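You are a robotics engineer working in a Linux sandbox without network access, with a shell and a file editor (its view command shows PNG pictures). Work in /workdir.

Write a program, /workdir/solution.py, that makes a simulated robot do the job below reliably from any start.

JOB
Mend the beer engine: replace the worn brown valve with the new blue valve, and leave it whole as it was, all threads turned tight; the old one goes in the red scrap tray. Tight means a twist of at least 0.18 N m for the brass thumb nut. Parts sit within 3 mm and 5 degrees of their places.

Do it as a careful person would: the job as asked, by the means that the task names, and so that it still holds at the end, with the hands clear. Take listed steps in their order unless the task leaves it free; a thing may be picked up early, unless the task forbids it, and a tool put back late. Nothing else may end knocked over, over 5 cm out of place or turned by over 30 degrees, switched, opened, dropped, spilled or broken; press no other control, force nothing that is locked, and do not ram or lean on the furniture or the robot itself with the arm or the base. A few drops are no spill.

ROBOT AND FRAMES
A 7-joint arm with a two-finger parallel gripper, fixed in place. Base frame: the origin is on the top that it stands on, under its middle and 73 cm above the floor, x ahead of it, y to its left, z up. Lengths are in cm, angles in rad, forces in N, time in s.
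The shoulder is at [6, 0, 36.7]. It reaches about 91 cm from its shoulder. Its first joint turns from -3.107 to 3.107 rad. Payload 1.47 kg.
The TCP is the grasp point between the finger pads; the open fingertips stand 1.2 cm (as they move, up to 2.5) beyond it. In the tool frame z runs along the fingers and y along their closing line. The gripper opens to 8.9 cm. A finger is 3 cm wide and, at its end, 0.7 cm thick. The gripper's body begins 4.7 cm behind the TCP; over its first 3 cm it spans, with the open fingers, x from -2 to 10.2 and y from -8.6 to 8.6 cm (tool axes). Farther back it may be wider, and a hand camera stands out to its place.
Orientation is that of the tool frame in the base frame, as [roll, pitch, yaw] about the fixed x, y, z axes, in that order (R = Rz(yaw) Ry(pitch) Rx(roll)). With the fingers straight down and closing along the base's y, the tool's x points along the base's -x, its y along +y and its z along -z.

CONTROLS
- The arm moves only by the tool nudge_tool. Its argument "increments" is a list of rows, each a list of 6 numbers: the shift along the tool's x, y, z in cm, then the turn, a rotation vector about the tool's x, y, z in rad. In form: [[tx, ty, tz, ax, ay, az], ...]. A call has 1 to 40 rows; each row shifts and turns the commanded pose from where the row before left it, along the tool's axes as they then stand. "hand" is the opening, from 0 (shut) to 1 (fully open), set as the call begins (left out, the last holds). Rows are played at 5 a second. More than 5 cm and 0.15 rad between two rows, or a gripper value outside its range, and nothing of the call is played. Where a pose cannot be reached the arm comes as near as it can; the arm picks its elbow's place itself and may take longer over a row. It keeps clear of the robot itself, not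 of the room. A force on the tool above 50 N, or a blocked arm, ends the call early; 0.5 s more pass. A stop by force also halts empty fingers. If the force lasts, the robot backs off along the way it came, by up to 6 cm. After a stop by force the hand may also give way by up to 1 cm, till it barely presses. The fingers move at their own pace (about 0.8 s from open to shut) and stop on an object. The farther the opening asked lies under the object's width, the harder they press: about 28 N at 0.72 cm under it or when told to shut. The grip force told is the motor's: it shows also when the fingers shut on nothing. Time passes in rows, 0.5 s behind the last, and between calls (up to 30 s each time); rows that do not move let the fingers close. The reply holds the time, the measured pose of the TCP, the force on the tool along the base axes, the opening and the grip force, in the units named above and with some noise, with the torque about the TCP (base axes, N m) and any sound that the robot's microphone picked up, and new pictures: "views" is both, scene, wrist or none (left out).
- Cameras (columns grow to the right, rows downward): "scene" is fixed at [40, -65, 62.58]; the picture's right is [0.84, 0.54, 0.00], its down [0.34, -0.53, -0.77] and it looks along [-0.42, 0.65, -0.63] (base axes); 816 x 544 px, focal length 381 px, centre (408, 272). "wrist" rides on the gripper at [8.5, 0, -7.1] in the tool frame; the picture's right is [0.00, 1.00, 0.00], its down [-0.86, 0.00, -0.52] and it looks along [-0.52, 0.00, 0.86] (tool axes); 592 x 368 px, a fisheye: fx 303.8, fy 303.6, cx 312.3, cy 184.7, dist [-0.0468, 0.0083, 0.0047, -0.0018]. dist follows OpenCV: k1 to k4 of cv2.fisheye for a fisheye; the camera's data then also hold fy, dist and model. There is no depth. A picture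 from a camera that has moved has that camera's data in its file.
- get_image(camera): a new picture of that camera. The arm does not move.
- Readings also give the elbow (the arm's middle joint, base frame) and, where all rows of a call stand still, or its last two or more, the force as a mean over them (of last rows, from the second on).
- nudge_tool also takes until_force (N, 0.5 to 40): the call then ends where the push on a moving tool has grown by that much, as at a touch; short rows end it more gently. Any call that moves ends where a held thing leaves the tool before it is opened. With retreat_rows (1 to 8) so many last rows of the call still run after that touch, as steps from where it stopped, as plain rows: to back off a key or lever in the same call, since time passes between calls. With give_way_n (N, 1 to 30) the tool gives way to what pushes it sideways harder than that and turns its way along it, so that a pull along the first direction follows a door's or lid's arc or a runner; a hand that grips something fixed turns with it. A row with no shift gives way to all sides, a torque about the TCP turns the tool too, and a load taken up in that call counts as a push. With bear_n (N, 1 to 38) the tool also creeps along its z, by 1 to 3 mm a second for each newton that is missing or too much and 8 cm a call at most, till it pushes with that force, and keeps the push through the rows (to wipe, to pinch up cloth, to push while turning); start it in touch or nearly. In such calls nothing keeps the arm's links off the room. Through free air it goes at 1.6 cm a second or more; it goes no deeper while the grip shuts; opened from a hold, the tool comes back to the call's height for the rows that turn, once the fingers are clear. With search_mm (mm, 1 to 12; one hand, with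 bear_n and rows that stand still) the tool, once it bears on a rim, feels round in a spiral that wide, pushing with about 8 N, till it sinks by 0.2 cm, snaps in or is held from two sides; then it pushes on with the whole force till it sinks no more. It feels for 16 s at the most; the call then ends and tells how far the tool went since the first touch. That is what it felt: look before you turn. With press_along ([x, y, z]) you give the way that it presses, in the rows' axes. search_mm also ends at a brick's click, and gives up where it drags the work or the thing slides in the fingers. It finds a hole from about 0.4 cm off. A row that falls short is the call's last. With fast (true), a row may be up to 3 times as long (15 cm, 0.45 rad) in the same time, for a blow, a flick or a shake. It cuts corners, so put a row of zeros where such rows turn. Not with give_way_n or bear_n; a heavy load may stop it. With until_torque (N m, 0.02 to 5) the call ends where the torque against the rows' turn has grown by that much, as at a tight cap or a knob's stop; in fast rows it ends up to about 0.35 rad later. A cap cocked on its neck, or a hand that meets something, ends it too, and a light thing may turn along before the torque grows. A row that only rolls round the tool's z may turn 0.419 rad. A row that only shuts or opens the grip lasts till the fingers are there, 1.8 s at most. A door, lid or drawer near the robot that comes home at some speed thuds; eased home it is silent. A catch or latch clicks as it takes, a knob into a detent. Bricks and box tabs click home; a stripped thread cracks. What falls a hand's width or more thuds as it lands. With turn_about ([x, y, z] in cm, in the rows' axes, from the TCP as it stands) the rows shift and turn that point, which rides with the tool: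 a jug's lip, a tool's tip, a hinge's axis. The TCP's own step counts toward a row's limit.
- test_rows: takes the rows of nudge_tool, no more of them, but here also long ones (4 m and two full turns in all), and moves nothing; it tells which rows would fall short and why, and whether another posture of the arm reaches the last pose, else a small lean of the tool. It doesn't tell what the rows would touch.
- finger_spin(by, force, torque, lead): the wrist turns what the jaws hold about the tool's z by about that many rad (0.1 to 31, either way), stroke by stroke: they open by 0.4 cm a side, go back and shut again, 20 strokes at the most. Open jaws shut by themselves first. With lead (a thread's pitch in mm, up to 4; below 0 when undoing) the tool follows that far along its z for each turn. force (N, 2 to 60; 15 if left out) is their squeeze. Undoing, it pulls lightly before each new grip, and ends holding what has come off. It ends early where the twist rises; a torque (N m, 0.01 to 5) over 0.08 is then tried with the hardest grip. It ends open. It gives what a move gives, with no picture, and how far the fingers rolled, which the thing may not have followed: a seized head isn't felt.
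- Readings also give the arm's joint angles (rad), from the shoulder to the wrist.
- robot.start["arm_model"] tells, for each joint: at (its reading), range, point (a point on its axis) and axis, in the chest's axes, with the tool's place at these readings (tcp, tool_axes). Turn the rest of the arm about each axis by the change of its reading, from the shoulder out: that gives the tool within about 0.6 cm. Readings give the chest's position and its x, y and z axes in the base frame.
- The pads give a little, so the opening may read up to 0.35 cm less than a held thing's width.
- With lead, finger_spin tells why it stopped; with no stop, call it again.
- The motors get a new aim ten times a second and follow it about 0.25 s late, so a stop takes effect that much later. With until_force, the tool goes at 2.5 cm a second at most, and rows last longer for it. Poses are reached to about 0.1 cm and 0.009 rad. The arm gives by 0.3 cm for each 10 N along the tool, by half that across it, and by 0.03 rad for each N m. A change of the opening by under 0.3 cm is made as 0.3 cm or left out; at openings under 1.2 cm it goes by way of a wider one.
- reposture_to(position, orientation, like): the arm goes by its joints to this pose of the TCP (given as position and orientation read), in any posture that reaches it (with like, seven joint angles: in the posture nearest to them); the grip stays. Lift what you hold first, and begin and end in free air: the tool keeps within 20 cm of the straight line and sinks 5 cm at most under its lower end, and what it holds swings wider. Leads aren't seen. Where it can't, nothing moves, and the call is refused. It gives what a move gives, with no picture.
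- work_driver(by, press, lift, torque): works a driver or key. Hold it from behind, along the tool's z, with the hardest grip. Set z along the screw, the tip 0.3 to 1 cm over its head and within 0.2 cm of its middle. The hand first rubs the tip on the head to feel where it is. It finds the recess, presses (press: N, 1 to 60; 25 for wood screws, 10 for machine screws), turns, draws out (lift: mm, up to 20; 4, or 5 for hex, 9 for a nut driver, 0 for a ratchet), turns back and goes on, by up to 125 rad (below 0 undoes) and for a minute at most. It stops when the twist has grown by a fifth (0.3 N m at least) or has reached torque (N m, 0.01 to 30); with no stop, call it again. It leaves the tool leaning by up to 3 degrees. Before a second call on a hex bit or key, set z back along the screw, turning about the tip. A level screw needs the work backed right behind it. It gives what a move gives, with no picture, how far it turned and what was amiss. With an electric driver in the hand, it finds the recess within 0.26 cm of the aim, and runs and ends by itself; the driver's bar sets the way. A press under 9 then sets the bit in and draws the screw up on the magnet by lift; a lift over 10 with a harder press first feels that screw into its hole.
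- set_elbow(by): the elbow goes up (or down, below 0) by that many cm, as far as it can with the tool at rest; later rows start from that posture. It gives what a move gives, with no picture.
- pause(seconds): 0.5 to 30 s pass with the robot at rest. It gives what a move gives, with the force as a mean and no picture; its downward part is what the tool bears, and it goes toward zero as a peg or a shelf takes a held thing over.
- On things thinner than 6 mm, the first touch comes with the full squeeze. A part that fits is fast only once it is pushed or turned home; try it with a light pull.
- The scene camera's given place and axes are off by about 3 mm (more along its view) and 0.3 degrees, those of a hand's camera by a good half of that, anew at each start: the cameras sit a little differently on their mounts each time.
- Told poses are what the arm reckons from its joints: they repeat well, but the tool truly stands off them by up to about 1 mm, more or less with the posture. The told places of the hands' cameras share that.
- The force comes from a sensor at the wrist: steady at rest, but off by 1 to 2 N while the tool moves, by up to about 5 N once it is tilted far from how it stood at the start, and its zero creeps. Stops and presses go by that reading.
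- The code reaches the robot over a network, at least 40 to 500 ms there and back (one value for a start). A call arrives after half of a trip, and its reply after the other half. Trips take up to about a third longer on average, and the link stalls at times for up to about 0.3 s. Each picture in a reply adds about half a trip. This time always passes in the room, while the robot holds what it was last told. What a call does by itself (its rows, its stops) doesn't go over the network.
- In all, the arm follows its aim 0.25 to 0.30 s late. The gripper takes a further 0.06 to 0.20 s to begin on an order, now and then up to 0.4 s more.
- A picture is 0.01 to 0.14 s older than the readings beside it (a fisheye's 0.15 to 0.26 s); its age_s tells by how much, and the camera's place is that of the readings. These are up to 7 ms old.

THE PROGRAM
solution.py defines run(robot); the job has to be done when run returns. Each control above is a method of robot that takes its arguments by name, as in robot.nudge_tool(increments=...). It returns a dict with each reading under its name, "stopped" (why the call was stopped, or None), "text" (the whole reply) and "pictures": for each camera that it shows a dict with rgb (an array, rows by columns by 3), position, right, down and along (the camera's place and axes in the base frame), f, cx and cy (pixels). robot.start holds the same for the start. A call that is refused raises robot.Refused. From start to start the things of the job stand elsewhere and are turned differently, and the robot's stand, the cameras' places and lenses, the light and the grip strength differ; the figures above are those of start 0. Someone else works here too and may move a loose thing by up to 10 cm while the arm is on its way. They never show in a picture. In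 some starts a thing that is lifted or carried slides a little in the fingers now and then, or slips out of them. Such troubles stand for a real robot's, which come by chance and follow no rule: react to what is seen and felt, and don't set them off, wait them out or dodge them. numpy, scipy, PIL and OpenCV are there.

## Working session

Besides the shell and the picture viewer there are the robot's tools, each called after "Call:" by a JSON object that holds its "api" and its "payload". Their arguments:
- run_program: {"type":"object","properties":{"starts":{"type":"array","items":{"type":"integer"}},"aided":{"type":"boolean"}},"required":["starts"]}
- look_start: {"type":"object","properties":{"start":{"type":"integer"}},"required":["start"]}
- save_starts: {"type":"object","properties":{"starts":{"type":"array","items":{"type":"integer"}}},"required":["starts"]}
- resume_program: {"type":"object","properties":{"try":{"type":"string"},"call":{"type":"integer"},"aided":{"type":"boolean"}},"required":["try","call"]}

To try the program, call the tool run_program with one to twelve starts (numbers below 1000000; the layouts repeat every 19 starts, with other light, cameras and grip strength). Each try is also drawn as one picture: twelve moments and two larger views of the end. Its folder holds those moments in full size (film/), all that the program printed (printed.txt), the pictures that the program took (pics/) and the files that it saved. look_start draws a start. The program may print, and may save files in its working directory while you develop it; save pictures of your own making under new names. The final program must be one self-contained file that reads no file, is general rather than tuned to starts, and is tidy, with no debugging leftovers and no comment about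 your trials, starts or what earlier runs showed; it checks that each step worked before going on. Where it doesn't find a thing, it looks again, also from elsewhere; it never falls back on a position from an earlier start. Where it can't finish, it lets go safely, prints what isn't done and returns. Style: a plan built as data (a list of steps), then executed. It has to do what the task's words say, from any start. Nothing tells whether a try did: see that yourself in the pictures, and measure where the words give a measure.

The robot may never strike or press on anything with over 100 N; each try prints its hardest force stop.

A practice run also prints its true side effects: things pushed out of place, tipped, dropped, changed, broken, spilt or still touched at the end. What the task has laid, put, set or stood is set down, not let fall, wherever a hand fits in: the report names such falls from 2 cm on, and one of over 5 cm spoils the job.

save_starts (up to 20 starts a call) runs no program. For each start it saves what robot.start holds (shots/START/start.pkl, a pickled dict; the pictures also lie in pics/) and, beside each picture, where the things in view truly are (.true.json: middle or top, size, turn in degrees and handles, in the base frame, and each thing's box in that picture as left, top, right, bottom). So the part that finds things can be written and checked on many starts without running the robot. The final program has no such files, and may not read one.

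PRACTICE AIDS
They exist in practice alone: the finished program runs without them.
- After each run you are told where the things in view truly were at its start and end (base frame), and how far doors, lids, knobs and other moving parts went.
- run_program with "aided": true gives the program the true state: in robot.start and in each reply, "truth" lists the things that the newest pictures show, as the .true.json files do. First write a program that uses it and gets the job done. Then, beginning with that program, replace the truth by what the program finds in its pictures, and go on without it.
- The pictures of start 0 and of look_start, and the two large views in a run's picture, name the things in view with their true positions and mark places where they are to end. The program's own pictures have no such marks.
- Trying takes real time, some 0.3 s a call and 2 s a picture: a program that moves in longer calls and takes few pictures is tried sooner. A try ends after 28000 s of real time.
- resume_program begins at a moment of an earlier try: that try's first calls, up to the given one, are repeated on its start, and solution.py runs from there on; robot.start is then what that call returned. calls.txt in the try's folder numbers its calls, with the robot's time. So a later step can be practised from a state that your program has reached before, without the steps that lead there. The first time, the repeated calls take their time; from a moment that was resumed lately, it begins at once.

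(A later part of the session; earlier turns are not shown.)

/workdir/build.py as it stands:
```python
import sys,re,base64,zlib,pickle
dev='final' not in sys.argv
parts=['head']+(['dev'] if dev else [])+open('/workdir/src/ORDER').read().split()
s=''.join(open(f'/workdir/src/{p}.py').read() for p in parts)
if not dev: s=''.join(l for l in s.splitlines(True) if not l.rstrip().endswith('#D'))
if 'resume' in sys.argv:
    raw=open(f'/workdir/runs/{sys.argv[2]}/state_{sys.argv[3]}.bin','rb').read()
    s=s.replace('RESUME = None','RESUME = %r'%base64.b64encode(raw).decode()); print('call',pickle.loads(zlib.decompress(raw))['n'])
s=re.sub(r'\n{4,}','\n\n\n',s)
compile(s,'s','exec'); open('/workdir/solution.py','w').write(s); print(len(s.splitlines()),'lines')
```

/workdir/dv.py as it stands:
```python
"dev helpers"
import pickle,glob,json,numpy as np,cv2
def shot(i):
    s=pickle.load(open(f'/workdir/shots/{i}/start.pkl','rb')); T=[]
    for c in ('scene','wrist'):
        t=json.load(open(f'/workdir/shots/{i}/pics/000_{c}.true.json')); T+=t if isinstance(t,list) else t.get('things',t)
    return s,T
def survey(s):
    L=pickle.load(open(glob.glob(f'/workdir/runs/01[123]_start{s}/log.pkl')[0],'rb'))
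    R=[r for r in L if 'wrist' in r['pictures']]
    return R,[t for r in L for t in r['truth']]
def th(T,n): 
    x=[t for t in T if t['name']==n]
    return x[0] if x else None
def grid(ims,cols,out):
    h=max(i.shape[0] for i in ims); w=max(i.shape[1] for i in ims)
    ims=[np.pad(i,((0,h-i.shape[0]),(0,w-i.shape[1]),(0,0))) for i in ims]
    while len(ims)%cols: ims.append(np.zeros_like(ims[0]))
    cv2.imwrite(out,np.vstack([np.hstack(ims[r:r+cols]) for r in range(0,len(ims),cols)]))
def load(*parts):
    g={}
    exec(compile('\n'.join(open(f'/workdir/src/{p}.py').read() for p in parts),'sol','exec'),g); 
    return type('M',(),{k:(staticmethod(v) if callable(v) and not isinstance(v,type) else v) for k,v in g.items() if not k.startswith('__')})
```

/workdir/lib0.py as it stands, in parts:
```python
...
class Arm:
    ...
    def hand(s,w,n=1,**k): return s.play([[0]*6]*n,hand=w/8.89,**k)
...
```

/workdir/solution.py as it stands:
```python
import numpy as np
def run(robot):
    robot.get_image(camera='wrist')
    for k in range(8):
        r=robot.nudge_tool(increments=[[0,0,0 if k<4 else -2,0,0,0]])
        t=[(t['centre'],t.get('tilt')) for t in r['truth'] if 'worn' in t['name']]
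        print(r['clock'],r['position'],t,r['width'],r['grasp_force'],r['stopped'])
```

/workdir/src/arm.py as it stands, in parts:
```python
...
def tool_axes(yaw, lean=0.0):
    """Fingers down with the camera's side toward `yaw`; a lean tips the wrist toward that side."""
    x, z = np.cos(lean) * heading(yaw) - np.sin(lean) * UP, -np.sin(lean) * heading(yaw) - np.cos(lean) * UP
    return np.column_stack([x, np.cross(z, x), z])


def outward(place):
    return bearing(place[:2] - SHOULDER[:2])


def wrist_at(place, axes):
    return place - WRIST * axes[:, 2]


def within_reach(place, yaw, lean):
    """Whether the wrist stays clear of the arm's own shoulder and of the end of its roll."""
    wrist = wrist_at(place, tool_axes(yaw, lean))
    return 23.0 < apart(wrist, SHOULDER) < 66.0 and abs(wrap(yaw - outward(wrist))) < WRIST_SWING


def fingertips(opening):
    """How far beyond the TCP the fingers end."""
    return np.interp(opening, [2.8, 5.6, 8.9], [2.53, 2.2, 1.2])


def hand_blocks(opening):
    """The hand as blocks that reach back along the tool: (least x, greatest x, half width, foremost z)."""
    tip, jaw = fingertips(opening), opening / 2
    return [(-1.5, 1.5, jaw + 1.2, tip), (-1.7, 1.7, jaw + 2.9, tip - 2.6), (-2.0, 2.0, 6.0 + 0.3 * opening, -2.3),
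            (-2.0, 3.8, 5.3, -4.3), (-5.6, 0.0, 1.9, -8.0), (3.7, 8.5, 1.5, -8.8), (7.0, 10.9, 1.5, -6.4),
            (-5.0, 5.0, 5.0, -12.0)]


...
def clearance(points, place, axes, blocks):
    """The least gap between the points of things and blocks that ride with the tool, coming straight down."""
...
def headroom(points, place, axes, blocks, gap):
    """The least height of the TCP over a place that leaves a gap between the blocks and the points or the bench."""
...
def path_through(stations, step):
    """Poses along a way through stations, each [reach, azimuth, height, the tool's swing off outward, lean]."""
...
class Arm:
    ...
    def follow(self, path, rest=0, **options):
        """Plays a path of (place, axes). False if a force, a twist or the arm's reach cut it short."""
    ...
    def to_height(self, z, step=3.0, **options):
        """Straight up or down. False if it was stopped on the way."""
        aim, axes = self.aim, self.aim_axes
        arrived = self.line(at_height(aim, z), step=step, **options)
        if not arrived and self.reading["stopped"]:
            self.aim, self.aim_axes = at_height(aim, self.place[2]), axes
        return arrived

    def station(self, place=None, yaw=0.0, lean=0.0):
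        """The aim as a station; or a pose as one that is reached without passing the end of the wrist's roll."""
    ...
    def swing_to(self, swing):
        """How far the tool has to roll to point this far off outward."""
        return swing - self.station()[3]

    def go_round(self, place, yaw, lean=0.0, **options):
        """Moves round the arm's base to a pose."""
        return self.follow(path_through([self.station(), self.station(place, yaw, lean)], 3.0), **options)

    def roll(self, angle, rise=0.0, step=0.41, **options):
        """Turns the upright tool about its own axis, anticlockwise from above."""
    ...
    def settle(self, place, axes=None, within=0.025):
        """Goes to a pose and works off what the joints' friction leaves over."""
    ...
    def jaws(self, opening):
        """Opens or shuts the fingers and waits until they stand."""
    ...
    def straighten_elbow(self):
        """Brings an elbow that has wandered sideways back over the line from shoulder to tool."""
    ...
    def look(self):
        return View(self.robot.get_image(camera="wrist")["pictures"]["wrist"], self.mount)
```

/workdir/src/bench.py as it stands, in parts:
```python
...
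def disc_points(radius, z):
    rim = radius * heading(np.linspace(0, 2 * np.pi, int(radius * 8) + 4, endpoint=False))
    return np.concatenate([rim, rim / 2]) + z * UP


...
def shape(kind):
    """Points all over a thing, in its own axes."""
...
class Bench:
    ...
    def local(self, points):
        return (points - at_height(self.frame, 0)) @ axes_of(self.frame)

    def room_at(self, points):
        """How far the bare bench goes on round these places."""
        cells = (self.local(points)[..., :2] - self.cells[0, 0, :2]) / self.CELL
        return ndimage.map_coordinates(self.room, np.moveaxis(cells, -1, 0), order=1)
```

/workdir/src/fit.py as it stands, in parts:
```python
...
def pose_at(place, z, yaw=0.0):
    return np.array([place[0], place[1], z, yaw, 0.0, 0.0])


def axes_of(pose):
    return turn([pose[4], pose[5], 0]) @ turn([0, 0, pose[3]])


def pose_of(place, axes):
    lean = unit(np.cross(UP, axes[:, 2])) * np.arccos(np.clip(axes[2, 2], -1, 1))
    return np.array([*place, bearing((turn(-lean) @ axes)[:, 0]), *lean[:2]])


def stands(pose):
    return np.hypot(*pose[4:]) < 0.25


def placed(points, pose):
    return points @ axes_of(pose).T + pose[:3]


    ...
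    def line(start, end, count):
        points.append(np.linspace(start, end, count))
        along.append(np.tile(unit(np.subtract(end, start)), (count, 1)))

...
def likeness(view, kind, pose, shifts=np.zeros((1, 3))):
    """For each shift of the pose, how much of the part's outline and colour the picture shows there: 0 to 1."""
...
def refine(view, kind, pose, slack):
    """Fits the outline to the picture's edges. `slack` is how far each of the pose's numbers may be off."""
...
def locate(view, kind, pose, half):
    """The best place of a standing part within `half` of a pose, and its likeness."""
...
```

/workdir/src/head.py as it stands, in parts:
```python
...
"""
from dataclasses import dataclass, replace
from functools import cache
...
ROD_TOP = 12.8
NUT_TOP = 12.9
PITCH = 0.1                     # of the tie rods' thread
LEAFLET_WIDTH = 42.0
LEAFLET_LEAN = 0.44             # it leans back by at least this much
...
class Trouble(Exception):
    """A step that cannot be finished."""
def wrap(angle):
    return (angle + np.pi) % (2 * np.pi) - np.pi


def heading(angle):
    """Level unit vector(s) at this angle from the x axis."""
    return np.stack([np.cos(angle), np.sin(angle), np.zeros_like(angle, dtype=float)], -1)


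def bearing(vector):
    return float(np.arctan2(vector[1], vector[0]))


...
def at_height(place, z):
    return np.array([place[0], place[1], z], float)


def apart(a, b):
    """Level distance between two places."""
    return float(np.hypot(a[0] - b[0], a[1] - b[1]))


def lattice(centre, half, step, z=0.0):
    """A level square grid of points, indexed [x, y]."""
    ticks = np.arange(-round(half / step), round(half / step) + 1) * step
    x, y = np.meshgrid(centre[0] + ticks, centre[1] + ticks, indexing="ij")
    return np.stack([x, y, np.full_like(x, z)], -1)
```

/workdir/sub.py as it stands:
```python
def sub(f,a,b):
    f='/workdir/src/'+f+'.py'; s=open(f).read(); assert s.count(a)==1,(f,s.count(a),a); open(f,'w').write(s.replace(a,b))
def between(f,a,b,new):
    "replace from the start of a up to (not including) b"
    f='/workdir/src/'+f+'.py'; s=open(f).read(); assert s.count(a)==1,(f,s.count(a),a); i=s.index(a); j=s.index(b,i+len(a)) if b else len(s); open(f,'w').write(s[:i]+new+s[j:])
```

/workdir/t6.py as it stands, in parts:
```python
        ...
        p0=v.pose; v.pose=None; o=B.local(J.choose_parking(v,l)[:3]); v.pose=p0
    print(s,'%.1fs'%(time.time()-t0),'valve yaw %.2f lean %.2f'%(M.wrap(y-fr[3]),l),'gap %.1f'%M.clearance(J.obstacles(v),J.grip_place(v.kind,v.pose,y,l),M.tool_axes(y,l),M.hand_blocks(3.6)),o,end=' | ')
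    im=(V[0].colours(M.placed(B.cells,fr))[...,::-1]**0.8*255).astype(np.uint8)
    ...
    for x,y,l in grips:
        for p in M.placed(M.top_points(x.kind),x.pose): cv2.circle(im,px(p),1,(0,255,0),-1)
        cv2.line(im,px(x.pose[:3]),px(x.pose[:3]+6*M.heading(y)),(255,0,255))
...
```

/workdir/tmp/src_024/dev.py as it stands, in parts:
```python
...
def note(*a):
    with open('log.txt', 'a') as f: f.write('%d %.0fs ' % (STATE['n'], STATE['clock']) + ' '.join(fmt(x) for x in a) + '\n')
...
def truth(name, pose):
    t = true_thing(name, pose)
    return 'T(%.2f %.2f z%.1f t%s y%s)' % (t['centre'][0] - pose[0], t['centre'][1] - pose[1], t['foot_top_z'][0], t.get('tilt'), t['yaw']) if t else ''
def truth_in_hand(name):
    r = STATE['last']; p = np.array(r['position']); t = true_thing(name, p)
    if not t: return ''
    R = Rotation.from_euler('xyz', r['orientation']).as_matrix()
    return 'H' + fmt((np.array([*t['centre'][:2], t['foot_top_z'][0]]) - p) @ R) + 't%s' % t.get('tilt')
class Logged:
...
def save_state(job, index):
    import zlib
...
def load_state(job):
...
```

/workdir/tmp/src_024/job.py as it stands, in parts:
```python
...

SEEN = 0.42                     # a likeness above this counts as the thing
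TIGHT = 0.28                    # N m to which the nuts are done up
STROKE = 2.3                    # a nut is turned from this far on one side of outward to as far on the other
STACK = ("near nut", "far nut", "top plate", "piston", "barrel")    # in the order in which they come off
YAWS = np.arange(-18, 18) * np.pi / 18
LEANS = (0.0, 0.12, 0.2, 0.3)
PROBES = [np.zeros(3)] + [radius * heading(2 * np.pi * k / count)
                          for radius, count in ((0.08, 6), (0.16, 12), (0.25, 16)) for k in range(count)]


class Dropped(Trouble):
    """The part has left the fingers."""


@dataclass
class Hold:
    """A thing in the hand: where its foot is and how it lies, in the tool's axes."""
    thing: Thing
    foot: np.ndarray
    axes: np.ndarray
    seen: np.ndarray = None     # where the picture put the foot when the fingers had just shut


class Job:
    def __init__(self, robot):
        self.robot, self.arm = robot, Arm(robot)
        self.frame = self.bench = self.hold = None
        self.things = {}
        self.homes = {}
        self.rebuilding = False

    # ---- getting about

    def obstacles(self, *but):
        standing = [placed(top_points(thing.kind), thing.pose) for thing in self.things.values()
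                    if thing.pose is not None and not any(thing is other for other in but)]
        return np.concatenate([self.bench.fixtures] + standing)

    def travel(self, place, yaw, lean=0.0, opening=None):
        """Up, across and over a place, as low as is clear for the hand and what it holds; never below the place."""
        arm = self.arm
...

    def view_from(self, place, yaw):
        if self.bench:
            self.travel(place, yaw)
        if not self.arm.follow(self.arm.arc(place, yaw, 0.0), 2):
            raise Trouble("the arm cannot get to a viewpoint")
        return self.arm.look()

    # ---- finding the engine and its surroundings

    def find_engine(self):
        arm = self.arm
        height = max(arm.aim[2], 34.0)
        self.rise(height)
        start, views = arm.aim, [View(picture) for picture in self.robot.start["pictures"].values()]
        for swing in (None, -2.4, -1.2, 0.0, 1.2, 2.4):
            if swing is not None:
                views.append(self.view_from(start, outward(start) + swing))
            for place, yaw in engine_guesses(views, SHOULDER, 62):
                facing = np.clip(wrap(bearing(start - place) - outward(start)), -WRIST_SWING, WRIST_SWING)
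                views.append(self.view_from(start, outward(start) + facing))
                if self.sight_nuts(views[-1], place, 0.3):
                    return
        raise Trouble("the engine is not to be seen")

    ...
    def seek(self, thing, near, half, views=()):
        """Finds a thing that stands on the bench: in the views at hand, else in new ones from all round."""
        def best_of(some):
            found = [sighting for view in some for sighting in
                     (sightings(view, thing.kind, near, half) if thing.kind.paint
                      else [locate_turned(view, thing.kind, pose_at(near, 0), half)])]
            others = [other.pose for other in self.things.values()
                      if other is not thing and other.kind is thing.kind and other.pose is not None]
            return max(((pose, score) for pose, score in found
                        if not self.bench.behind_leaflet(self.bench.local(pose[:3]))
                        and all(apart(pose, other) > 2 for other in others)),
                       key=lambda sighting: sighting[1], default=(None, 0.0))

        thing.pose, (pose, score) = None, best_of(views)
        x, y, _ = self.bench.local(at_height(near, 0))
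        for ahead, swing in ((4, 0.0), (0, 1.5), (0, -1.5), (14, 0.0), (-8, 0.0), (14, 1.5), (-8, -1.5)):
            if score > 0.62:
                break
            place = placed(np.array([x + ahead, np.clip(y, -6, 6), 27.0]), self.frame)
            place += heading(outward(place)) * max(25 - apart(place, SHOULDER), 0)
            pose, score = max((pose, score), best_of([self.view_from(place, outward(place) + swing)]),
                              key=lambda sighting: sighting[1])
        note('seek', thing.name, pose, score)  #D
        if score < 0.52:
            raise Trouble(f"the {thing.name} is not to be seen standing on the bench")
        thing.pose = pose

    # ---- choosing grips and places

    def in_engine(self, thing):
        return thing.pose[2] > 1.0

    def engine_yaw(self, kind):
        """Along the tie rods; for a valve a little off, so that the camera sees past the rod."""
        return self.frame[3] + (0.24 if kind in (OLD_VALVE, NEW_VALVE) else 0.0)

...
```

```bash
cd /workdir && python3 - <<'E'
from sub import *
sub('head','from dataclasses import','from contextlib import suppress\nfrom dataclasses import')
sub('head','NUT_TOP = 12.9\n','NUT_TOP = 12.9\nNUT_RESTS = 12.0                # height of the foot of a nut that lies loose on its thread\n')
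sub('bench','''    def room_at(self, points):''','''    def under(self, points):
        """Whether the bench is known to lie under these places."""
        return (self.room_at(points) > 0.8) | (np.abs(self.local(points)[..., :2]) < [12.5, 8.5]).all(-1)

    def mark(self, place):
        """Notes that something stands at a place that was taken to be free."""
        self.fixtures = np.concatenate([self.fixtures, disc_points(1.0, 3.0) + at_height(place, 0)])

    def room_at(self, points):''')
between('job','SEEN = 0.42','    # ---- finding the engine and','''SEEN = 0.42                     # a likeness above this counts as the thing
TIGHT = 0.28                    # N m to which the nuts are done up
STROKE = 2.3                    # a nut is turned from this far on one side of outward to as far on the other
STACK = ("near nut", "far nut", "top plate", "piston", "barrel")    # in the order in which they come off
YAWS = np.arange(-18, 18) * np.pi / 18
LEANS = sorted(np.r_[np.arange(-11, 7) / 10, 0.65], key=abs)        # at which the hand still clears the bench
PROBES = [np.zeros(3)] + [radius * heading(2 * np.pi * k / count)
                          for radius, count in ((0.08, 6), (0.16, 12), (0.25, 16)) for k in range(count)]


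def tip_toward(pose, yaw):
    """How far a thing's top is tipped toward a heading."""
    axis = axes_of(pose)[:, 2]
    return float(np.arctan2(axis @ heading(yaw), axis[2]))


def grip_place(kind, pose, yaw, lean):
    """Where the TCP is in a grip that keeps the fingers off the ground, as the thing lies and once it is stood up."""
    def least(tip):
        return 0.15 + 1.5 * abs(np.sin(tip)) + (fingertips(kind.width) - PAD_MIDDLE) * np.cos(tip)

    axis = axes_of(pose)[:, 2]
    pads = pose[:3] + max(kind.grip - PAD_MIDDLE, least(lean - tip_toward(pose, yaw))) * axis
    pads[2] = max(pads[2], placed(shape(kind), pose)[:, 2].min() + least(lean))
    return pads - PAD_MIDDLE * tool_axes(yaw, lean)[:, 2]


@dataclass
class Hold:
    """A thing in the hand."""
    thing: Thing
    foot: np.ndarray            # in the tool's axes
    lean: float                 # of the tool when the thing is upright
    seen: np.ndarray = None     # where the picture put the foot when it was last known

    @property
    def axes(self):
        return tool_axes(0.0, self.lean).T

    @property
    def block(self):
        """The block that it fills, with a margin beyond it for sliding."""
        x, y, z = (shape(self.thing.kind) @ self.axes.T + self.foot).T
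        return x.min(), x.max(), np.abs(y).max(), z.max() + 1.0


class Job:
    def __init__(self, robot):
        self.robot, self.arm = robot, Arm(robot)
        self.frame = self.bench = self.hold = None
        self.views, self.things, self.homes = [], {}, {}
        self.rebuilding = False

    # ---- getting about

    def obstacles(self, *but):
        others = [placed(shape(thing.kind), thing.pose) for thing in self.things.values()
                  if thing.pose is not None and thing not in but]
        return np.concatenate([self.bench.fixtures] + others)

    def travel(self, place, yaw, lean=0.0, opening=None):
        """Takes the empty hand up and across to over a place."""
        arm, points = self.arm, self.obstacles()
        blocks = hand_blocks(max(arm.width, opening or 0))
        path = path_through([arm.station(), arm.station(place, yaw, lean)], 1.0)
        z = max(place[2], 19.0, *(headroom(points, *pose, blocks, 1.4) for pose in path))
        self.rise(z)
        arm.straighten_elbow()
        options = {} if opening is None else {"hand": opening / FULL_OPENING}
        self.expect(arm.go_round(at_height(place, z), yaw, lean, **options), "the arm cannot get across")

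    def carry(self, place, yaw, lean=0.0):
        """Takes the held thing over a place, never below it, keeping it low and over the bench."""
        arm, points = self.arm, self.obstacles()
        blocks = hand_blocks(arm.width) + [self.hold.block]

        def laid_out(stations):
            path = [(arm.aim, arm.aim_axes)] + path_through([station * [1, 1, 0, 1, 1] for station in stations], 1.0)
            least = np.array([max(headroom(points, *pose, blocks, 1.0),
                                  19.0 * (apart(wrist_at(*pose), SHOULDER) < 22.5)) for pose in path])
            least[0], least[-1] = max(least[0], arm.aim[2]), max(least[-1], place[2])
            rows = np.arange(len(path))
            heights = (least - 2.0 * np.maximum(np.abs(rows - rows[:, None]) - 1, 0)).max(1)
            off_bench = ~self.bench.under(np.array([point for point, _ in path]))
            cost = np.sum(1 + 0.5 * (heights - blocks[-1][3]) + 6 * off_bench)
            return cost, [(at_height(point, z), axes) for (point, axes), z in zip(path, heights)]

        corners = placed(np.array([[x, y, 0] for x in (-14, -7, 0, 7, 14) for y in (-8.5, 8.5)]), self.frame)
        detours = [[arm.station(corner, *attitude)] for corner in corners
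                   for attitude in ((arm.yaw, arm.lean), (yaw, lean)) if within_reach(corner, *attitude)]
        path = min((laid_out([arm.station(), *via, arm.station(place, yaw, lean)]) for via in [[]] + detours),
                   key=lambda way: way[0])[1]
        note('carry', len(path), np.array([p[2] - self.hold.foot[2] for p, _ in path[::3]]))  #D
        self.rise(path[0][0][2])
        self.expect(arm.follow(path[1:]), "the arm cannot get across")

    def expect(self, went_well, complaint):
        self.check_hold()
        if not went_well:
            raise Trouble(complaint)

    def rise(self, z):
        if self.arm.aim[2] < z - 0.1:
            self.expect(self.arm.to_height(z, 1.5 if self.hold else 3.0), "the arm cannot rise")

    def sink(self, z):
        """Down through what should be free air; False if something is in the way."""
        return self.arm.to_height(z, 1.0, until_force=4)

    def view_from(self, place, yaw):
        if self.bench:
            self.travel(place, yaw)
        self.expect(self.arm.go_round(place, yaw, rest=2), "the arm cannot get to a viewpoint")
        return self.arm.look()

''')
sub('job','''        height = max(arm.aim[2], 34.0)
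        self.rise(height)
''','''        self.rise(34.0)
''')
sub('job','''        thing.pose, (pose, score) = None, best_of(views)
''','''        thing.pose, thing.last, (pose, score) = None, near, best_of(views)
''')
between('job','    # ---- choosing grips and places',None,'''    def search(self, thing):
        raise Trouble(f"the {thing.name} is lost")

    def home_of(self, thing):
        return self.homes.get(thing.name, self.frame)

    def at_home(self, thing, pose=None):
        """Whether a thing is on or in its own seat of the engine."""
        pose = thing.pose if pose is None else pose
        return stands(pose) and pose[2] > 1.0 and apart(pose, self.home_of(thing)) < 0.6

    def scrapped(self, thing):
        tray = self.things["tray"]
        middle = placed(0.5 * thing.kind.height * UP, thing.pose)
        x, y, z = (middle - tray.pose[:3]) @ axes_of(tray.pose)
        return thing.kind is OLD_VALVE and abs(x) < TRAY.slab[0] - 1 and abs(y) < TRAY.slab[1] - 1 and z < 2.2

    @staticmethod
    def on_bench(thing):
        return stands(thing.pose) and thing.pose[2] < 0.5

    # ---- choosing grips and places

    def engine_yaw(self, kind):
        """Along the tie rods; for a valve a little off, so that the camera sees past the rod."""
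        return self.frame[3] + 0.24 * (kind in VALVES)

    def best_grip(self, kind, pose, points, yaws, leans=(0.0,), room=0.8, limit=np.inf):
        """(cost, yaw, lean) of the grip with most room and least turn and lean; if none costs under `limit`, that."""
        best = (limit, 0.0, 0.0)
        for lean in leans:
            for yaw in yaws:
                upright = lean - tip_toward(pose, yaw)
                cost = 2 * abs(wrap(yaw - self.frame[3])) + sum(40 * abs(a) + 20 * a * a for a in (lean, upright))
                cost += 8 * bool(lean)
                if cost >= best[0] or not min(LEANS) - 0.1 < upright < max(LEANS) + 0.1:
                    continue
                place = grip_place(kind, pose, yaw, lean)
                if within_reach(place, yaw, lean):
                    gap = clearance(points, place, tool_axes(yaw, lean), hand_blocks(kind.opening))
                    if gap > room:
                        best = min(best, (cost + 4 * max(2.0 - gap, 0) ** 2, yaw, lean))
        return best

    def choose_grip(self, thing):
        kind, pose = thing.kind, thing.pose
        if self.at_home(thing):
            return self.engine_yaw(kind), 0.0
        if kind.slab:
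            yaws = pose[3] + np.array([0, np.pi])
        elif stands(pose):
            yaws = self.frame[3] + YAWS
        else:
            yaws = bearing(axes_of(pose)[:, 2]) + np.array([0, np.pi])
        cost, yaw, lean = self.best_grip(kind, pose, self.obstacles(thing), yaws, LEANS, room=0.1)
        if cost == np.inf:
            raise Trouble(f"there is no room to grip the {thing.name}")
        return yaw, lean

    @staticmethod
    def hand_at(kind, pose, yaw, lean=0.0):
        return grip_place(kind, pose, yaw, lean), tool_axes(yaw, lean), hand_blocks(kind.opening)

    def choose_parking(self, thing, lean=0.0):
        """A pose on the bench for the held part. Those still in the engine get places too, the bulkiest first."""
        parts = [self.things[name] for name in STACK]
        later = [part for part in parts if part.pose is not None and self.at_home(part) and not self.rebuilding]
        valve, tray = self.things["new valve"], self.things["tray"]
        fixed = np.concatenate([self.bench.fixtures, placed(shape(TRAY), tray.pose)])
        hands = [self.hand_at(kind, pose_at(self.frame, kind.home), self.engine_yaw(kind)) for kind in (BARREL, OLD_VALVE)]
        if valve.pose is not None and self.on_bench(valve):
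            for pose in (valve.pose, pose_at(tray.pose, TRAY_FLOOR)):
                grip = self.best_grip(NEW_VALVE, pose, fixed, self.frame[3] + YAWS, LEANS, room=0.4)[1:]
                hands.append(self.hand_at(NEW_VALVE, pose, *grip))
        everyone = sorted(later + [thing], key=lambda part: -part.kind.bulk)
        for queue, room in ((everyone, 0.8), (everyone, 0.4), ([thing], 0.4)):
            planned = {}
            for part in queue:
                earlier = STACK[:STACK.index(part.name)] if part in later else ()
                shapes = {name: placed(shape(self.things[name].kind), pose) for name, pose in planned.items()}
                there = [self.obstacles(part, *(self.things[name] for name in earlier))]
                there += [points for name, points in shapes.items() if name in earlier]
                after = [self.hand_at(self.things[name].kind, pose, pose[3]) for name, pose in planned.items()
                         if name not in earlier]
                pose = self.free_pose(part.kind, np.concatenate(there), np.concatenate(there + list(shapes.values())),
                                      hands + after, lean * (part is thing), room)
                if pose is None:
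                    break
                if part is thing:
                    note('park', thing.name, self.bench.local(pose[:3]), wrap(pose[3] - self.frame[3]), len(planned), room)  #D
                    return pose
                planned[part.name] = pose
        raise Trouble(f"there is no room on the bench for the {thing.name}")

    def free_pose(self, kind, there, taken, hands, lean, room):
        """The handiest pose on bare bench with the part off `taken` and out of `hands`, and its grip off `there`."""
        bench = self.bench
        places = placed(lattice([0, 0], 42, 0.7).reshape(-1, 3), self.frame)
        reach = np.linalg.norm(places - SHOULDER, axis=1)
        spare = np.minimum(bench.room_at(places), KDTree(taken[:, :2]).query(places[:, :2])[0] - 0.4) - kind.radius
        costs = (0.2 * np.linalg.norm(places - self.frame[:3], axis=1) + 0.7 * np.maximum(28 - reach, 0)
                 + np.maximum(reach - 56, 0) + 1.5 * np.maximum(3.0 - spare, 0))
        costs[(spare < 0.8) | (reach < 24) | (reach > 66)] = np.inf
        least, best = np.inf, None
        for k in np.argsort(costs):
            if costs[k] + 1.0 >= least:
                break
            for yaw in self.frame[3] + np.array([0, 1, -1, 2, -2, 3, -3, 4, -4, 5, -5, 6]) * np.pi / 6:
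                pose = pose_at(places[k], 0, yaw)
                own = placed(shape(kind), pose)
                if costs[k] + 2 * abs(yaw - self.frame[3]) >= least or bench.room_at(own).min() < 0.8:
                    continue
                cost = costs[k] + self.best_grip(kind, pose, there, [yaw], room=room)[0]
                if cost >= least or (lean and self.best_grip(kind, pose, there, [yaw], [lean], 1.2 * room)[0] == np.inf):
                    continue
                gap = min(clearance(taken, places[k], tool_axes(yaw), [(-kind.bulk, kind.bulk, kind.radius, 9.0)]),
                          *(clearance(own, *hand) for hand in hands))
                cost += 2 * max(2.5 - gap, 0)
                if gap > room + 0.4 and cost < least:
                    least, best = cost, pose
        return best

    def choose_tray_spot(self):
        """Where in the tray the hand can set a valve down, and with what lean."""
        tray, points, best = self.things["tray"].pose, self.obstacles(), (np.inf, None, 0.0)
        yaws = tray[3] + np.arange(8) * np.pi / 4
        for offset in sorted(lattice([0, 0], 3, 1.0).reshape(-1, 3), key=np.linalg.norm):
            pose, off_middle = pose_at(placed(offset, tray), TRAY_FLOOR), np.linalg.norm(offset)
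            limit = best[0] - off_middle
            cost, yaw, lean = self.best_grip(OLD_VALVE, pose, points, yaws, [a for a in LEANS if abs(a) < 0.35], 0.4, limit)
            if cost < limit:
                best = (cost + off_middle, pose_at(pose, TRAY_FLOOR, yaw), lean)
        if best[1] is None:
            raise Trouble("the hand cannot get into the tray")
        return best[1:]

    # ---- taking hold and letting go

    def close_in(self, thing, yaw, lean):
        """Brings the open fingers round a thing. False if it is not there any more."""
        arm, kind = self.arm, thing.kind
        axes = tool_axes(yaw, lean)
        top = placed(shape(kind), thing.pose)[:, 2].max()
        if self.at_home(thing) and kind in (PLATE, NUT):
            top = max(top, PISTON.home + PISTON.height - 1.0)
        self.travel(at_height(grip_place(kind, thing.pose, yaw, lean), top + 4.0), yaw, lean, kind.opening)
        for z, half in ((top + 4.0, 1.5), (None, 0.5)):
            place = grip_place(kind, thing.pose, yaw, lean)
            place = place if z is None else at_height(place, z)
            if not (arm.line(at_height(place, arm.aim[2]), axes) and self.sink(place[2]) and arm.settle(place, axes, 0.05)):
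                return False
            pose, score = locate(arm.look(), kind, thing.pose, half)
            note('see', thing.name, pose, score, 'moved', (pose - thing.pose)[:2], truth(thing.name, pose))  #D
            if score < (SEEN if z and self.on_bench(thing) else 0.25):
                return False
            if z or apart(pose, thing.pose) > 0.25:
                thing.pose = pose
                if kind.slab:
                    yaw = pose[3] + np.pi * round((yaw - pose[3]) / np.pi)
                    axes = tool_axes(yaw, lean)
        return arm.settle(grip_place(kind, thing.pose, yaw, lean), axes)

    def reach_for(self, thing):
        for _ in range(4):
            if self.close_in(thing, *self.choose_grip(thing)):
                return
            self.rise(19.0)
            if self.on_bench(thing):
                self.seek(thing, thing.pose, 13)
            elif not self.at_home(thing):
                thing.pose, thing.last = None, thing.pose
                self.search(thing)
        raise Trouble(f"the fingers cannot get round the {thing.name}")

    def gripping(self, kind):
        return abs(self.arm.width - kind.width) < 0.3 and self.arm.reading["grasp_force"] > 5

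    def grip(self, thing):
        """Shuts the fingers on a thing that stands between them."""
        self.arm.jaws(thing.kind.squeeze)
        return self.gripping(thing.kind)

    def register(self, thing):
        """Notes how a thing that has just been gripped lies in the hand."""
        arm = self.arm
        foot = (thing.pose[:3] - arm.place) @ arm.axes * [1, 0, 1]
        self.hold = Hold(thing, foot, round(arm.lean - tip_toward(thing.pose, arm.yaw), 2))
        thing.pose, thing.last = None, thing.pose
        self.hold.seen = self.foot_seen(0.3)[0]
        note('hold', thing.name, foot, self.hold.lean, 'seen', self.hold.seen, 'w', arm.width, truth_in_hand(thing.name))  #D

    def pick_up(self, thing):
        for _ in range(3):
            self.reach_for(thing)
            if self.grip(thing):
                self.register(thing)
                return self.draw_out()
            self.arm.jaws(thing.kind.opening)
        raise Trouble(f"the {thing.name} cannot be gripped")

    def draw_out(self):
        """Lifts a held part that is in its seat straight out of it, stopping if it catches."""
        thing = self.hold.thing
        pose, kind = self.held_pose(), thing.kind
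        if self.at_home(thing, pose) and pose[2] < kind.free:
            drawn = self.arm.to_height(kind.free + self.hold.foot[2], 0.5, until_force=40 if kind in VALVES else 10)
            self.expect(drawn, f"the {thing.name} is caught")

    def held_pose(self):
        arm, hold = self.arm, self.hold
        return pose_of(arm.place + arm.axes @ hold.foot, arm.axes @ hold.axes)

    def foot_seen(self, play):
        """Where the picture shows the held thing's foot, in the tool's axes, and its likeness."""
        arm, kind = self.arm, self.hold.thing.kind
        view, pose = arm.look(), self.held_pose()
        shifts = np.arange(-play, 0.3, 0.04)[:, None] * axes_of(pose)[:, 2]
        pose[:3] += shifts[likeness(view, kind, pose, shifts).argmax()]
        pose = refine(view, kind, pose, [0.1, 0.1, 0.2, 0, 0, 0])
        return (pose[:3] - arm.place) @ arm.axes, float(likeness(view, kind, pose)[0])

    def check_hold(self):
        """A slide in the fingers eases the grip only for a moment; if it stays slack, the thing has gone."""
        if self.hold and not self.gripping(self.hold.thing.kind):
            self.arm.follow([], 3)
            thing = self.hold.thing
            if not self.gripping(thing.kind):
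                thing.last, self.hold = self.held_pose(), None
                raise Trouble(f"the {thing.name} slipped out of the fingers")

    def track_hold(self):
        """Looks whether the held thing has slid in the fingers, and allows for it."""
        self.check_hold()
        hold = self.hold
        seen, score = self.foot_seen(3.0)
        slid = seen - hold.seen
        note('track', hold.thing.name, 'slid', slid, score, truth_in_hand(hold.thing.name))  #D
        if score > 0.25 and np.linalg.norm(slid) > 0.1 and abs(hold.lean) < 0.7:
            hold.foot, hold.seen = hold.foot + slid * [abs(slid[0]) > 0.08, 0, 1], seen

    def tool_for(self, place, z, axes):
        """Where the TCP is when the held thing's foot is at a place and height."""
        return at_height(place, z) - axes @ self.hold.foot

    def let_go(self, pose):
        thing = self.hold.thing
        self.arm.jaws(thing.kind.opening)
        self.hold, thing.pose = None, pose
        self.rise(max(pose[2] + thing.kind.height + 4.0, self.arm.aim[2] + 1.0))

    def set_down(self, pose, lean):
        """Stands the held thing on the level surface at a pose."""
        arm, thing, axes = self.arm, self.hold.thing, tool_axes(pose[3], lean)
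        self.carry(self.tool_for(pose, pose[2] + 2.0, axes), pose[3], lean)
        free = self.sink(self.tool_for(pose, pose[2] + 2.0, axes)[2])
        arm.follow([], 1)
        self.track_hold()
        level = self.tool_for(pose, pose[2], axes)[2]
        free = free and self.sink(level + 0.5) and arm.to_height(level - 1.2, 0.12, until_force=2.5)
        self.check_hold()
        if self.held_pose()[2] > pose[2] + 0.7:
            self.track_hold()
        foot = self.held_pose()
        note('down', thing.name, foot, free, arm.force, truth(thing.name, foot))  #D
        if free or foot[2] > pose[2] + 0.7:
            self.bench.mark(pose)
            raise Trouble(f"the {thing.name} does not come to stand where it should")
        self.let_go(pose_at(foot, pose[2], foot[3]))

    def park(self):
        lean = float(np.clip(self.hold.lean, min(LEANS), max(LEANS)))
        self.set_down(self.choose_parking(self.hold.thing, lean), lean)

    # ---- taking apart

    def unscrew(self, name):
        arm, nut = self.arm, self.things[name]
        if not self.at_home(nut):
            return
        self.reach_for(nut)
        if nut.pose[2] == NUT.home:
            self.homes[name] = nut.pose[:2].copy()
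        for stroke in range(14):
            arm.roll(arm.swing_to(-STROKE), rest=2)
            if not self.grip(nut):
                raise Trouble(f"the {name} cannot be gripped")
            if stroke == 0:
                arm.roll(0.6, step=0.1)
            lift = PITCH * STROKE / np.pi
            arm.roll(arm.swing_to(STROKE), lift)
            nut.pose[2] += lift
            note('stroke', stroke, arm.twist, arm.place, arm.width, truth(name, nut.pose))  #D
            if nut.pose[2] > NUT_RESTS - 0.05 and not self.thread_holds(nut):
                self.draw_out()
                return self.park()
            arm.jaws(NUT.opening)
        raise Trouble(f"the {name} does not come off")

    def thread_holds(self, nut):
        """Pulls lightly at the gripped nut. If it comes along, it is in the hand from then on."""
        arm, aim, z = self.arm, self.arm.aim[2], self.arm.place[2]
        holds = not arm.to_height(aim + 0.5, 0.06, rest=2, until_force=5)
        note('tug', holds, arm.place[2] - z, arm.force)  #D
        if holds:
            arm.to_height(aim)
        else:
            nut.pose[2] = min(nut.pose[2], NUT_RESTS + 0.06) + arm.place[2] - z
            self.register(nut)
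        return holds

    def remove(self, name):
        if self.at_home(self.things[name]):
            self.pick_up(self.things[name])
            self.park()

    def scrap(self, name):
        valve, tray = self.things[name], self.things["tray"]
        self.seek(tray, tray.pose, 14)
        if self.scrapped(valve):
            return
        self.fetch(valve)
        self.set_down(*self.choose_tray_spot())
        self.seek(tray, tray.pose, 14)
        if not self.scrapped(valve):
            valve.pose, valve.last = None, valve.pose
            raise Trouble(f"the {name} is not in the tray")

    # ---- putting together

    def fetch(self, thing):
        """Picks a part up with the tool upright, moving it to where that can be done first."""
        self.rebuilding = True
        for _ in range(3):
            self.pick_up(thing)
            if abs(self.hold.lean) < 0.05:
                return
            self.park()
        raise Trouble(f"the {thing.name} cannot be taken upright")

    def bring_over(self, place, z, yaw):
        axes = tool_axes(yaw)
        self.carry(self.tool_for(place, z + 1.5, axes), yaw)
        self.arm.settle(self.arm.aim, axes, 0.06)
        self.track_hold()

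    def enter(self, place, rim, through, yaw, force):
        """Lowers the held part from over `rim` until its foot is under `through`, trying all round where it catches."""
        arm, axes = self.arm, tool_axes(yaw)
        for probe in PROBES:
            above = self.tool_for(at_height(place, 0) + probe, rim + 0.25, axes)
            if arm.aim[2] > above[2] + 0.5:
                arm.line(at_height(above, arm.aim[2]))
                self.sink(above[2])
            arm.to_height(above[2])
            arm.settle(above, axes)
            miss = self.held_pose()[:2] - place[:2]  #D
            arm.to_height(self.tool_for(place, through - 0.25, axes)[2], 0.1, until_force=force)
            self.check_hold()
            note('enter', self.hold.thing.name, probe[:2], miss, self.held_pose(), arm.force, arm.reading['stopped'] is not None, truth(self.hold.thing.name, self.held_pose()))  #D
            if self.held_pose()[2] >= through:
                self.track_hold()
            foot = self.held_pose()[2]
            if foot < through:
                return
            if foot < rim - 0.7:
                rim = foot + 0.1
        raise Trouble(f"the {self.hold.thing.name} does not go in")

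    def seat(self, force):
        """Lowers the entered part until it stands, and checks that it is home."""
        arm, kind = self.arm, self.hold.thing.kind
        for _ in range(3):
            home = arm.place[2] - self.held_pose()[2] + kind.home
            if arm.aim[2] < home + 0.5 or arm.to_height(home + 0.4, 0.5, until_force=force):
                arm.to_height(home - 0.1 - 0.04 * force, 0.1, until_force=force)
            self.check_hold()
            note('seat', self.held_pose(), arm.force, truth(self.hold.thing.name, self.held_pose()))  #D
            if abs(self.held_pose()[2] - kind.home) > 0.15:
                self.track_hold()
            if self.held_pose()[2] < kind.home + 0.2:
                return
            force = min(2 * force, 35)
        raise Trouble(f"the {self.hold.thing.name} does not go home")

    def release_in_engine(self):
        self.arm.to_height(self.arm.place[2] + 0.02)
        self.let_go(pose_at(self.held_pose(), self.hold.thing.kind.home, self.frame[3]))

    def inspect(self, thing):
        """Looks whether a part that was let go sits in the middle of the engine."""
        self.arm.follow([], 2)
        pose, score = locate(self.arm.look(), thing.kind, thing.pose, 0.6)
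        note('seated', thing.name, pose - self.frame, score, truth(thing.name, pose))  #D
        if score > SEEN and apart(pose, self.frame) > 0.3:
            raise Trouble(f"the {thing.name} does not sit right")
        if score > SEEN:
            thing.pose = pose

    def fit_valve(self, name):
        arm, valve, yaw = self.arm, self.things[name], self.engine_yaw(NEW_VALVE)
        self.fetch(valve)
        self.bring_over(self.frame, 2.9, yaw)
        self.enter(self.frame, 2.9, 2.7, yaw, 6)
        arm.to_height(arm.aim[2] - 2.2, 0.1, until_force=22)
        self.check_hold()
        note('pushed', self.held_pose(), arm.force, arm.reading['stopped'] is not None, truth(name, self.held_pose()))  #D
        self.release_in_engine()
        self.press_home(valve)
        self.inspect(valve)

    def press_home(self, valve):
        """Presses on the valve with the shut fingers, then feels how high it stands."""
        arm, top = self.arm, NEW_VALVE.home + NEW_VALVE.height + fingertips(0.0)
        arm.jaws(0.0)
        for force in (34, 40, 40):
            arm.to_height(top - 2.0, 0.1, until_force=force)
            arm.to_height(arm.place[2] + 0.7, rest=1)
            arm.to_height(top - 0.6, 0.05, until_force=3)
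            proud = arm.place[2] - top
            note('pressed', force, proud, arm.force, truth(valve.name, valve.pose))  #D
            self.rise(top + 1.5)
            if abs(proud) < 0.2:
                return arm.jaws(NEW_VALVE.opening)
        raise Trouble(f"the {valve.name} does not go home")

    def fit_barrel(self, name):
        self.fetch(self.things[name])
        self.bring_over(self.frame, 4.4, self.frame[3])
        self.enter(self.frame, 2.9, 2.42, self.frame[3], 6)
        self.seat(4)
        self.release_in_engine()
        self.inspect(self.things[name])

    def fit_piston(self, name):
        barrel = self.things["barrel"].pose
        self.fetch(self.things[name])
        self.bring_over(barrel, PLATE.home, self.frame[3])
        self.enter(barrel, PLATE.home, PLATE.home - 0.8, self.frame[3], 3)
        self.seat(5)
        self.release_in_engine()
        self.inspect(self.things[name])

    def fit_plate(self, name):
        piston, top = self.things["piston"].pose, PISTON.home + PISTON.height
        self.fetch(self.things[name])
        self.bring_over(piston, top, self.frame[3])
        self.enter(piston, top, top - 0.8, self.frame[3], 4)
        self.enter(self.frame, ROD_TOP, PLATE.home + 0.6, self.frame[3], 4)
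        self.seat(6)
        self.release_in_engine()
        self.inspect(self.things[name])

    def run_on(self, name):
        """Sets a nut on its rod and turns it down to just short of the plate, which it would tilt on its own."""
        arm, nut, rod = self.arm, self.things[name], self.homes[name]
        if self.at_home(nut):
            self.reach_for(nut)
            self.regrip(nut)
        else:
            yaw = outward(rod) + STROKE
            self.fetch(nut)
            self.bring_over(rod, ROD_TOP, yaw)
            self.enter(rod, ROD_TOP, NUT_RESTS + 0.4, yaw, 4)
            arm.to_height(self.tool_for(rod, NUT_RESTS - 0.4, arm.aim_axes)[2], 0.06, until_force=3)
            self.check_hold()
            note('rests', self.held_pose(), arm.force, truth(name, self.held_pose()))  #D
            nut.pose, self.hold = pose_at(rod, NUT_RESTS), None
        for stroke in range(8):
            if stroke:
                self.regrip(nut)
            angle = arm.swing_to(-STROKE)
            drop = -angle * PITCH / (2 * np.pi)
            nut.pose[2] -= drop
            turned = arm.roll(angle, -drop, 0.3, until_torque=0.12)
            note('on', stroke, turned, arm.force, arm.twist, arm.place, truth(name, nut.pose))  #D
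            if stroke == 2 and not self.thread_holds(nut):
                raise Trouble(f"the {name} does not take the thread")
            if not turned or nut.pose[2] < NUT.home + 0.05:
                break
        arm.jaws(NUT.opening)
        nut.pose[2] = NUT.home
        self.rise(NUT_TOP + 4.5)

    def wind_back(self, nut):
        """Opens the fingers round a nut and turns them to where a stroke begins."""
        arm = self.arm
        arm.jaws(NUT.opening)
        arm.roll(arm.swing_to(STROKE))
        arm.settle(grip_place(NUT, nut.pose, 0.0, 0.0), within=0.06)

    def regrip(self, nut):
        self.wind_back(nut)
        if not self.grip(nut):
            raise Trouble(f"the {nut.name} cannot be gripped")

    def twist_at_rest(self):
        readings = []
        for _ in range(5):
            self.arm.follow([], 1)
            readings.append(self.arm.twist)
        return float(np.mean(readings))

    def tighten(self, name):
        """Turns a nut on in small steps until it has withstood the wanted twist in five of them."""
        arm, nut, twists = self.arm, self.things[name], [0.0] * 5
        self.reach_for(nut)
        for _ in range(3):
            self.wind_back(nut)
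            slack = self.twist_at_rest()
            arm.jaws(0.0)
            arm.roll(-1.5 * STROKE, step=0.08, until_torque=0.12)
            while arm.swing_to(-STROKE) < 0 and twists[-5] < TIGHT:
                arm.roll(-0.04, rest=1)
                twists = sorted(twists + [arm.twist - slack])
                note('tight', arm.twist - slack, bearing(arm.axes[:, 0]), arm.width, truth(name, nut.pose))  #D
            if twists[-5] > TIGHT - 0.04:
                break
        arm.jaws(NUT.opening)
        self.rise(NUT_TOP + 4.5)
        note('firm', name, twists[-5], len(twists))  #D
        if twists[-5] < TIGHT - 0.07:
            raise Trouble(f"the {name} does not come tight")

    def withdraw(self):
        self.rise(28.0)

    # ---- mishaps

    def free_hand(self):
        """Puts down what is held, or lets go of what is gripped."""
        self.check_hold()
        if self.hold:
            self.draw_out()
            self.park()
        elif self.arm.reading["grasp_force"] > 5:
            self.arm.jaws(self.arm.width + 1.0)

    def put_in_order(self):
        """Frees the hand, finds what is lost, and stands on the bench whatever has fallen over or onto the engine."""
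        self.free_hand()
        for thing in sorted(self.things.values(), key=lambda each: each.kind is not TRAY):
            if thing.pose is None and thing.kind is TRAY:
                self.seek(thing, thing.last, 25)
            elif thing.pose is None:
                self.search(thing)
            if not (self.on_bench(thing) or self.at_home(thing) or self.scrapped(thing)):
                self.pick_up(thing)
                self.park()

    def do(self, action, *names):
        """Carries out a step of the plan; after a mishap puts things in order and takes the step up again."""
        for tries_left in range(4, -1, -1):
            try:
                self.put_in_order()
                return getattr(self, action)(*names)
            except Trouble as trouble:
                note('TROUBLE', trouble); self.arm.look(); self.robot.get_image(camera='scene')  #D
                if not tries_left:
                    raise
                print(f"Trying again: {trouble}.")

    def lower_load(self):
        """Lets go of what is still held, on whatever lies under it."""
        if self.hold:
            self.sink(self.tool_for(self.arm.aim, -1.0, self.arm.aim_axes)[2])
            self.let_go(self.held_pose())

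    def give_up(self):
        for action in (self.free_hand, self.lower_load, self.withdraw):
            with suppress(Trouble, self.robot.Refused):
                action()


PLAN = [
    ("find_engine",),
    ("measure_engine",),
    ("survey_bench",),
    ("unscrew", "near nut"),
    ("unscrew", "far nut"),
    ("remove", "top plate"),
    ("remove", "piston"),
    ("remove", "barrel"),
    ("scrap", "old valve"),
    ("fit_valve", "new valve"),
    ("fit_barrel", "barrel"),
    ("fit_piston", "piston"),
    ("fit_plate", "top plate"),
    ("run_on", "far nut"),
    ("run_on", "near nut"),
    ("tighten", "near nut"),
    ("tighten", "far nut"),
    ("tighten", "near nut"),
    ("withdraw",),
]


def run(robot):
    robot = Logged(robot)  #D
    job = Job(robot)
    first = load_state(job)  #D
    for index, step in enumerate(PLAN):
        if index < first: continue  #D
        save_state(job, index)  #D
        note('==', index, *step)  #D
        try:
            job.do(*step)
        except (Trouble, robot.Refused) as trouble:
            note('GIVE UP', trouble)  #D
            job.give_up()
            print(f"Stopped: {trouble}. Not done:", "; ".join(" ".join(step) for step in PLAN[index:]))
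            return
    print("The beer engine is mended.")
''')
E
python3 build.py && python3 -m pyflakes solution.py 2>&1 | head; sed -i 's/top_points/shape/g; s/J.grip_place/M.grip_place/' t6.py && time python3 t6.py
```

```text
1595 lines
python3.13: No module named pyflakes
0 2.4s valve yaw -0.35 lean 0.10 gap 1.9 [8.4 9.8 0. ] | 1 1.3s valve yaw -0.35 lean 0.00 gap 2.3  | 2 0.6s valve yaw -1.92 lean 0.00 gap 1.4  | 3 0.9s valve yaw 0.00 lean 0.00 gap 0.8  | 4 1.9s valve yaw 0.00 lean 0.00 gap 2.2  | 5 1.2s valve yaw 0.00 lean 0.00 gap 1.9  | 6 1.7s valve yaw -0.52 lean 0.00 gap 1.2  | 7 1.8s valve yaw 0.00 lean 0.00 gap 1.5  | 8 1.7s valve yaw 0.00 lean 0.00 gap 2.2  | 9 2.4s valve yaw 0.00 lean 0.00 gap 2.1  | 10 0.9s valve yaw -1.57 lean 0.00 gap 1.8  | 11 2.4s valve yaw 0.00 lean 0.00 gap 1.9  | 12 1.5s valve yaw -0.35 lean 0.00 gap 1.3  | 13 0.9s valve yaw -1.57 lean 0.00 gap 1.2  | 14 1.5s valve yaw -0.17 lean 0.00 gap 1.7  | 15 2.1s valve yaw -1.57 lean 0.00 gap 0.9  | 16 2.8s valve yaw 0.00 lean 0.00 gap 1.6  | 17 0.7s valve yaw -1.57 lean 0.00 gap 0.7  | 18 1.2s valve yaw -0.52 lean 0.00 gap 1.9  | 
real	0m33.929s
user	0m33.419s
sys	0m0.250s
```

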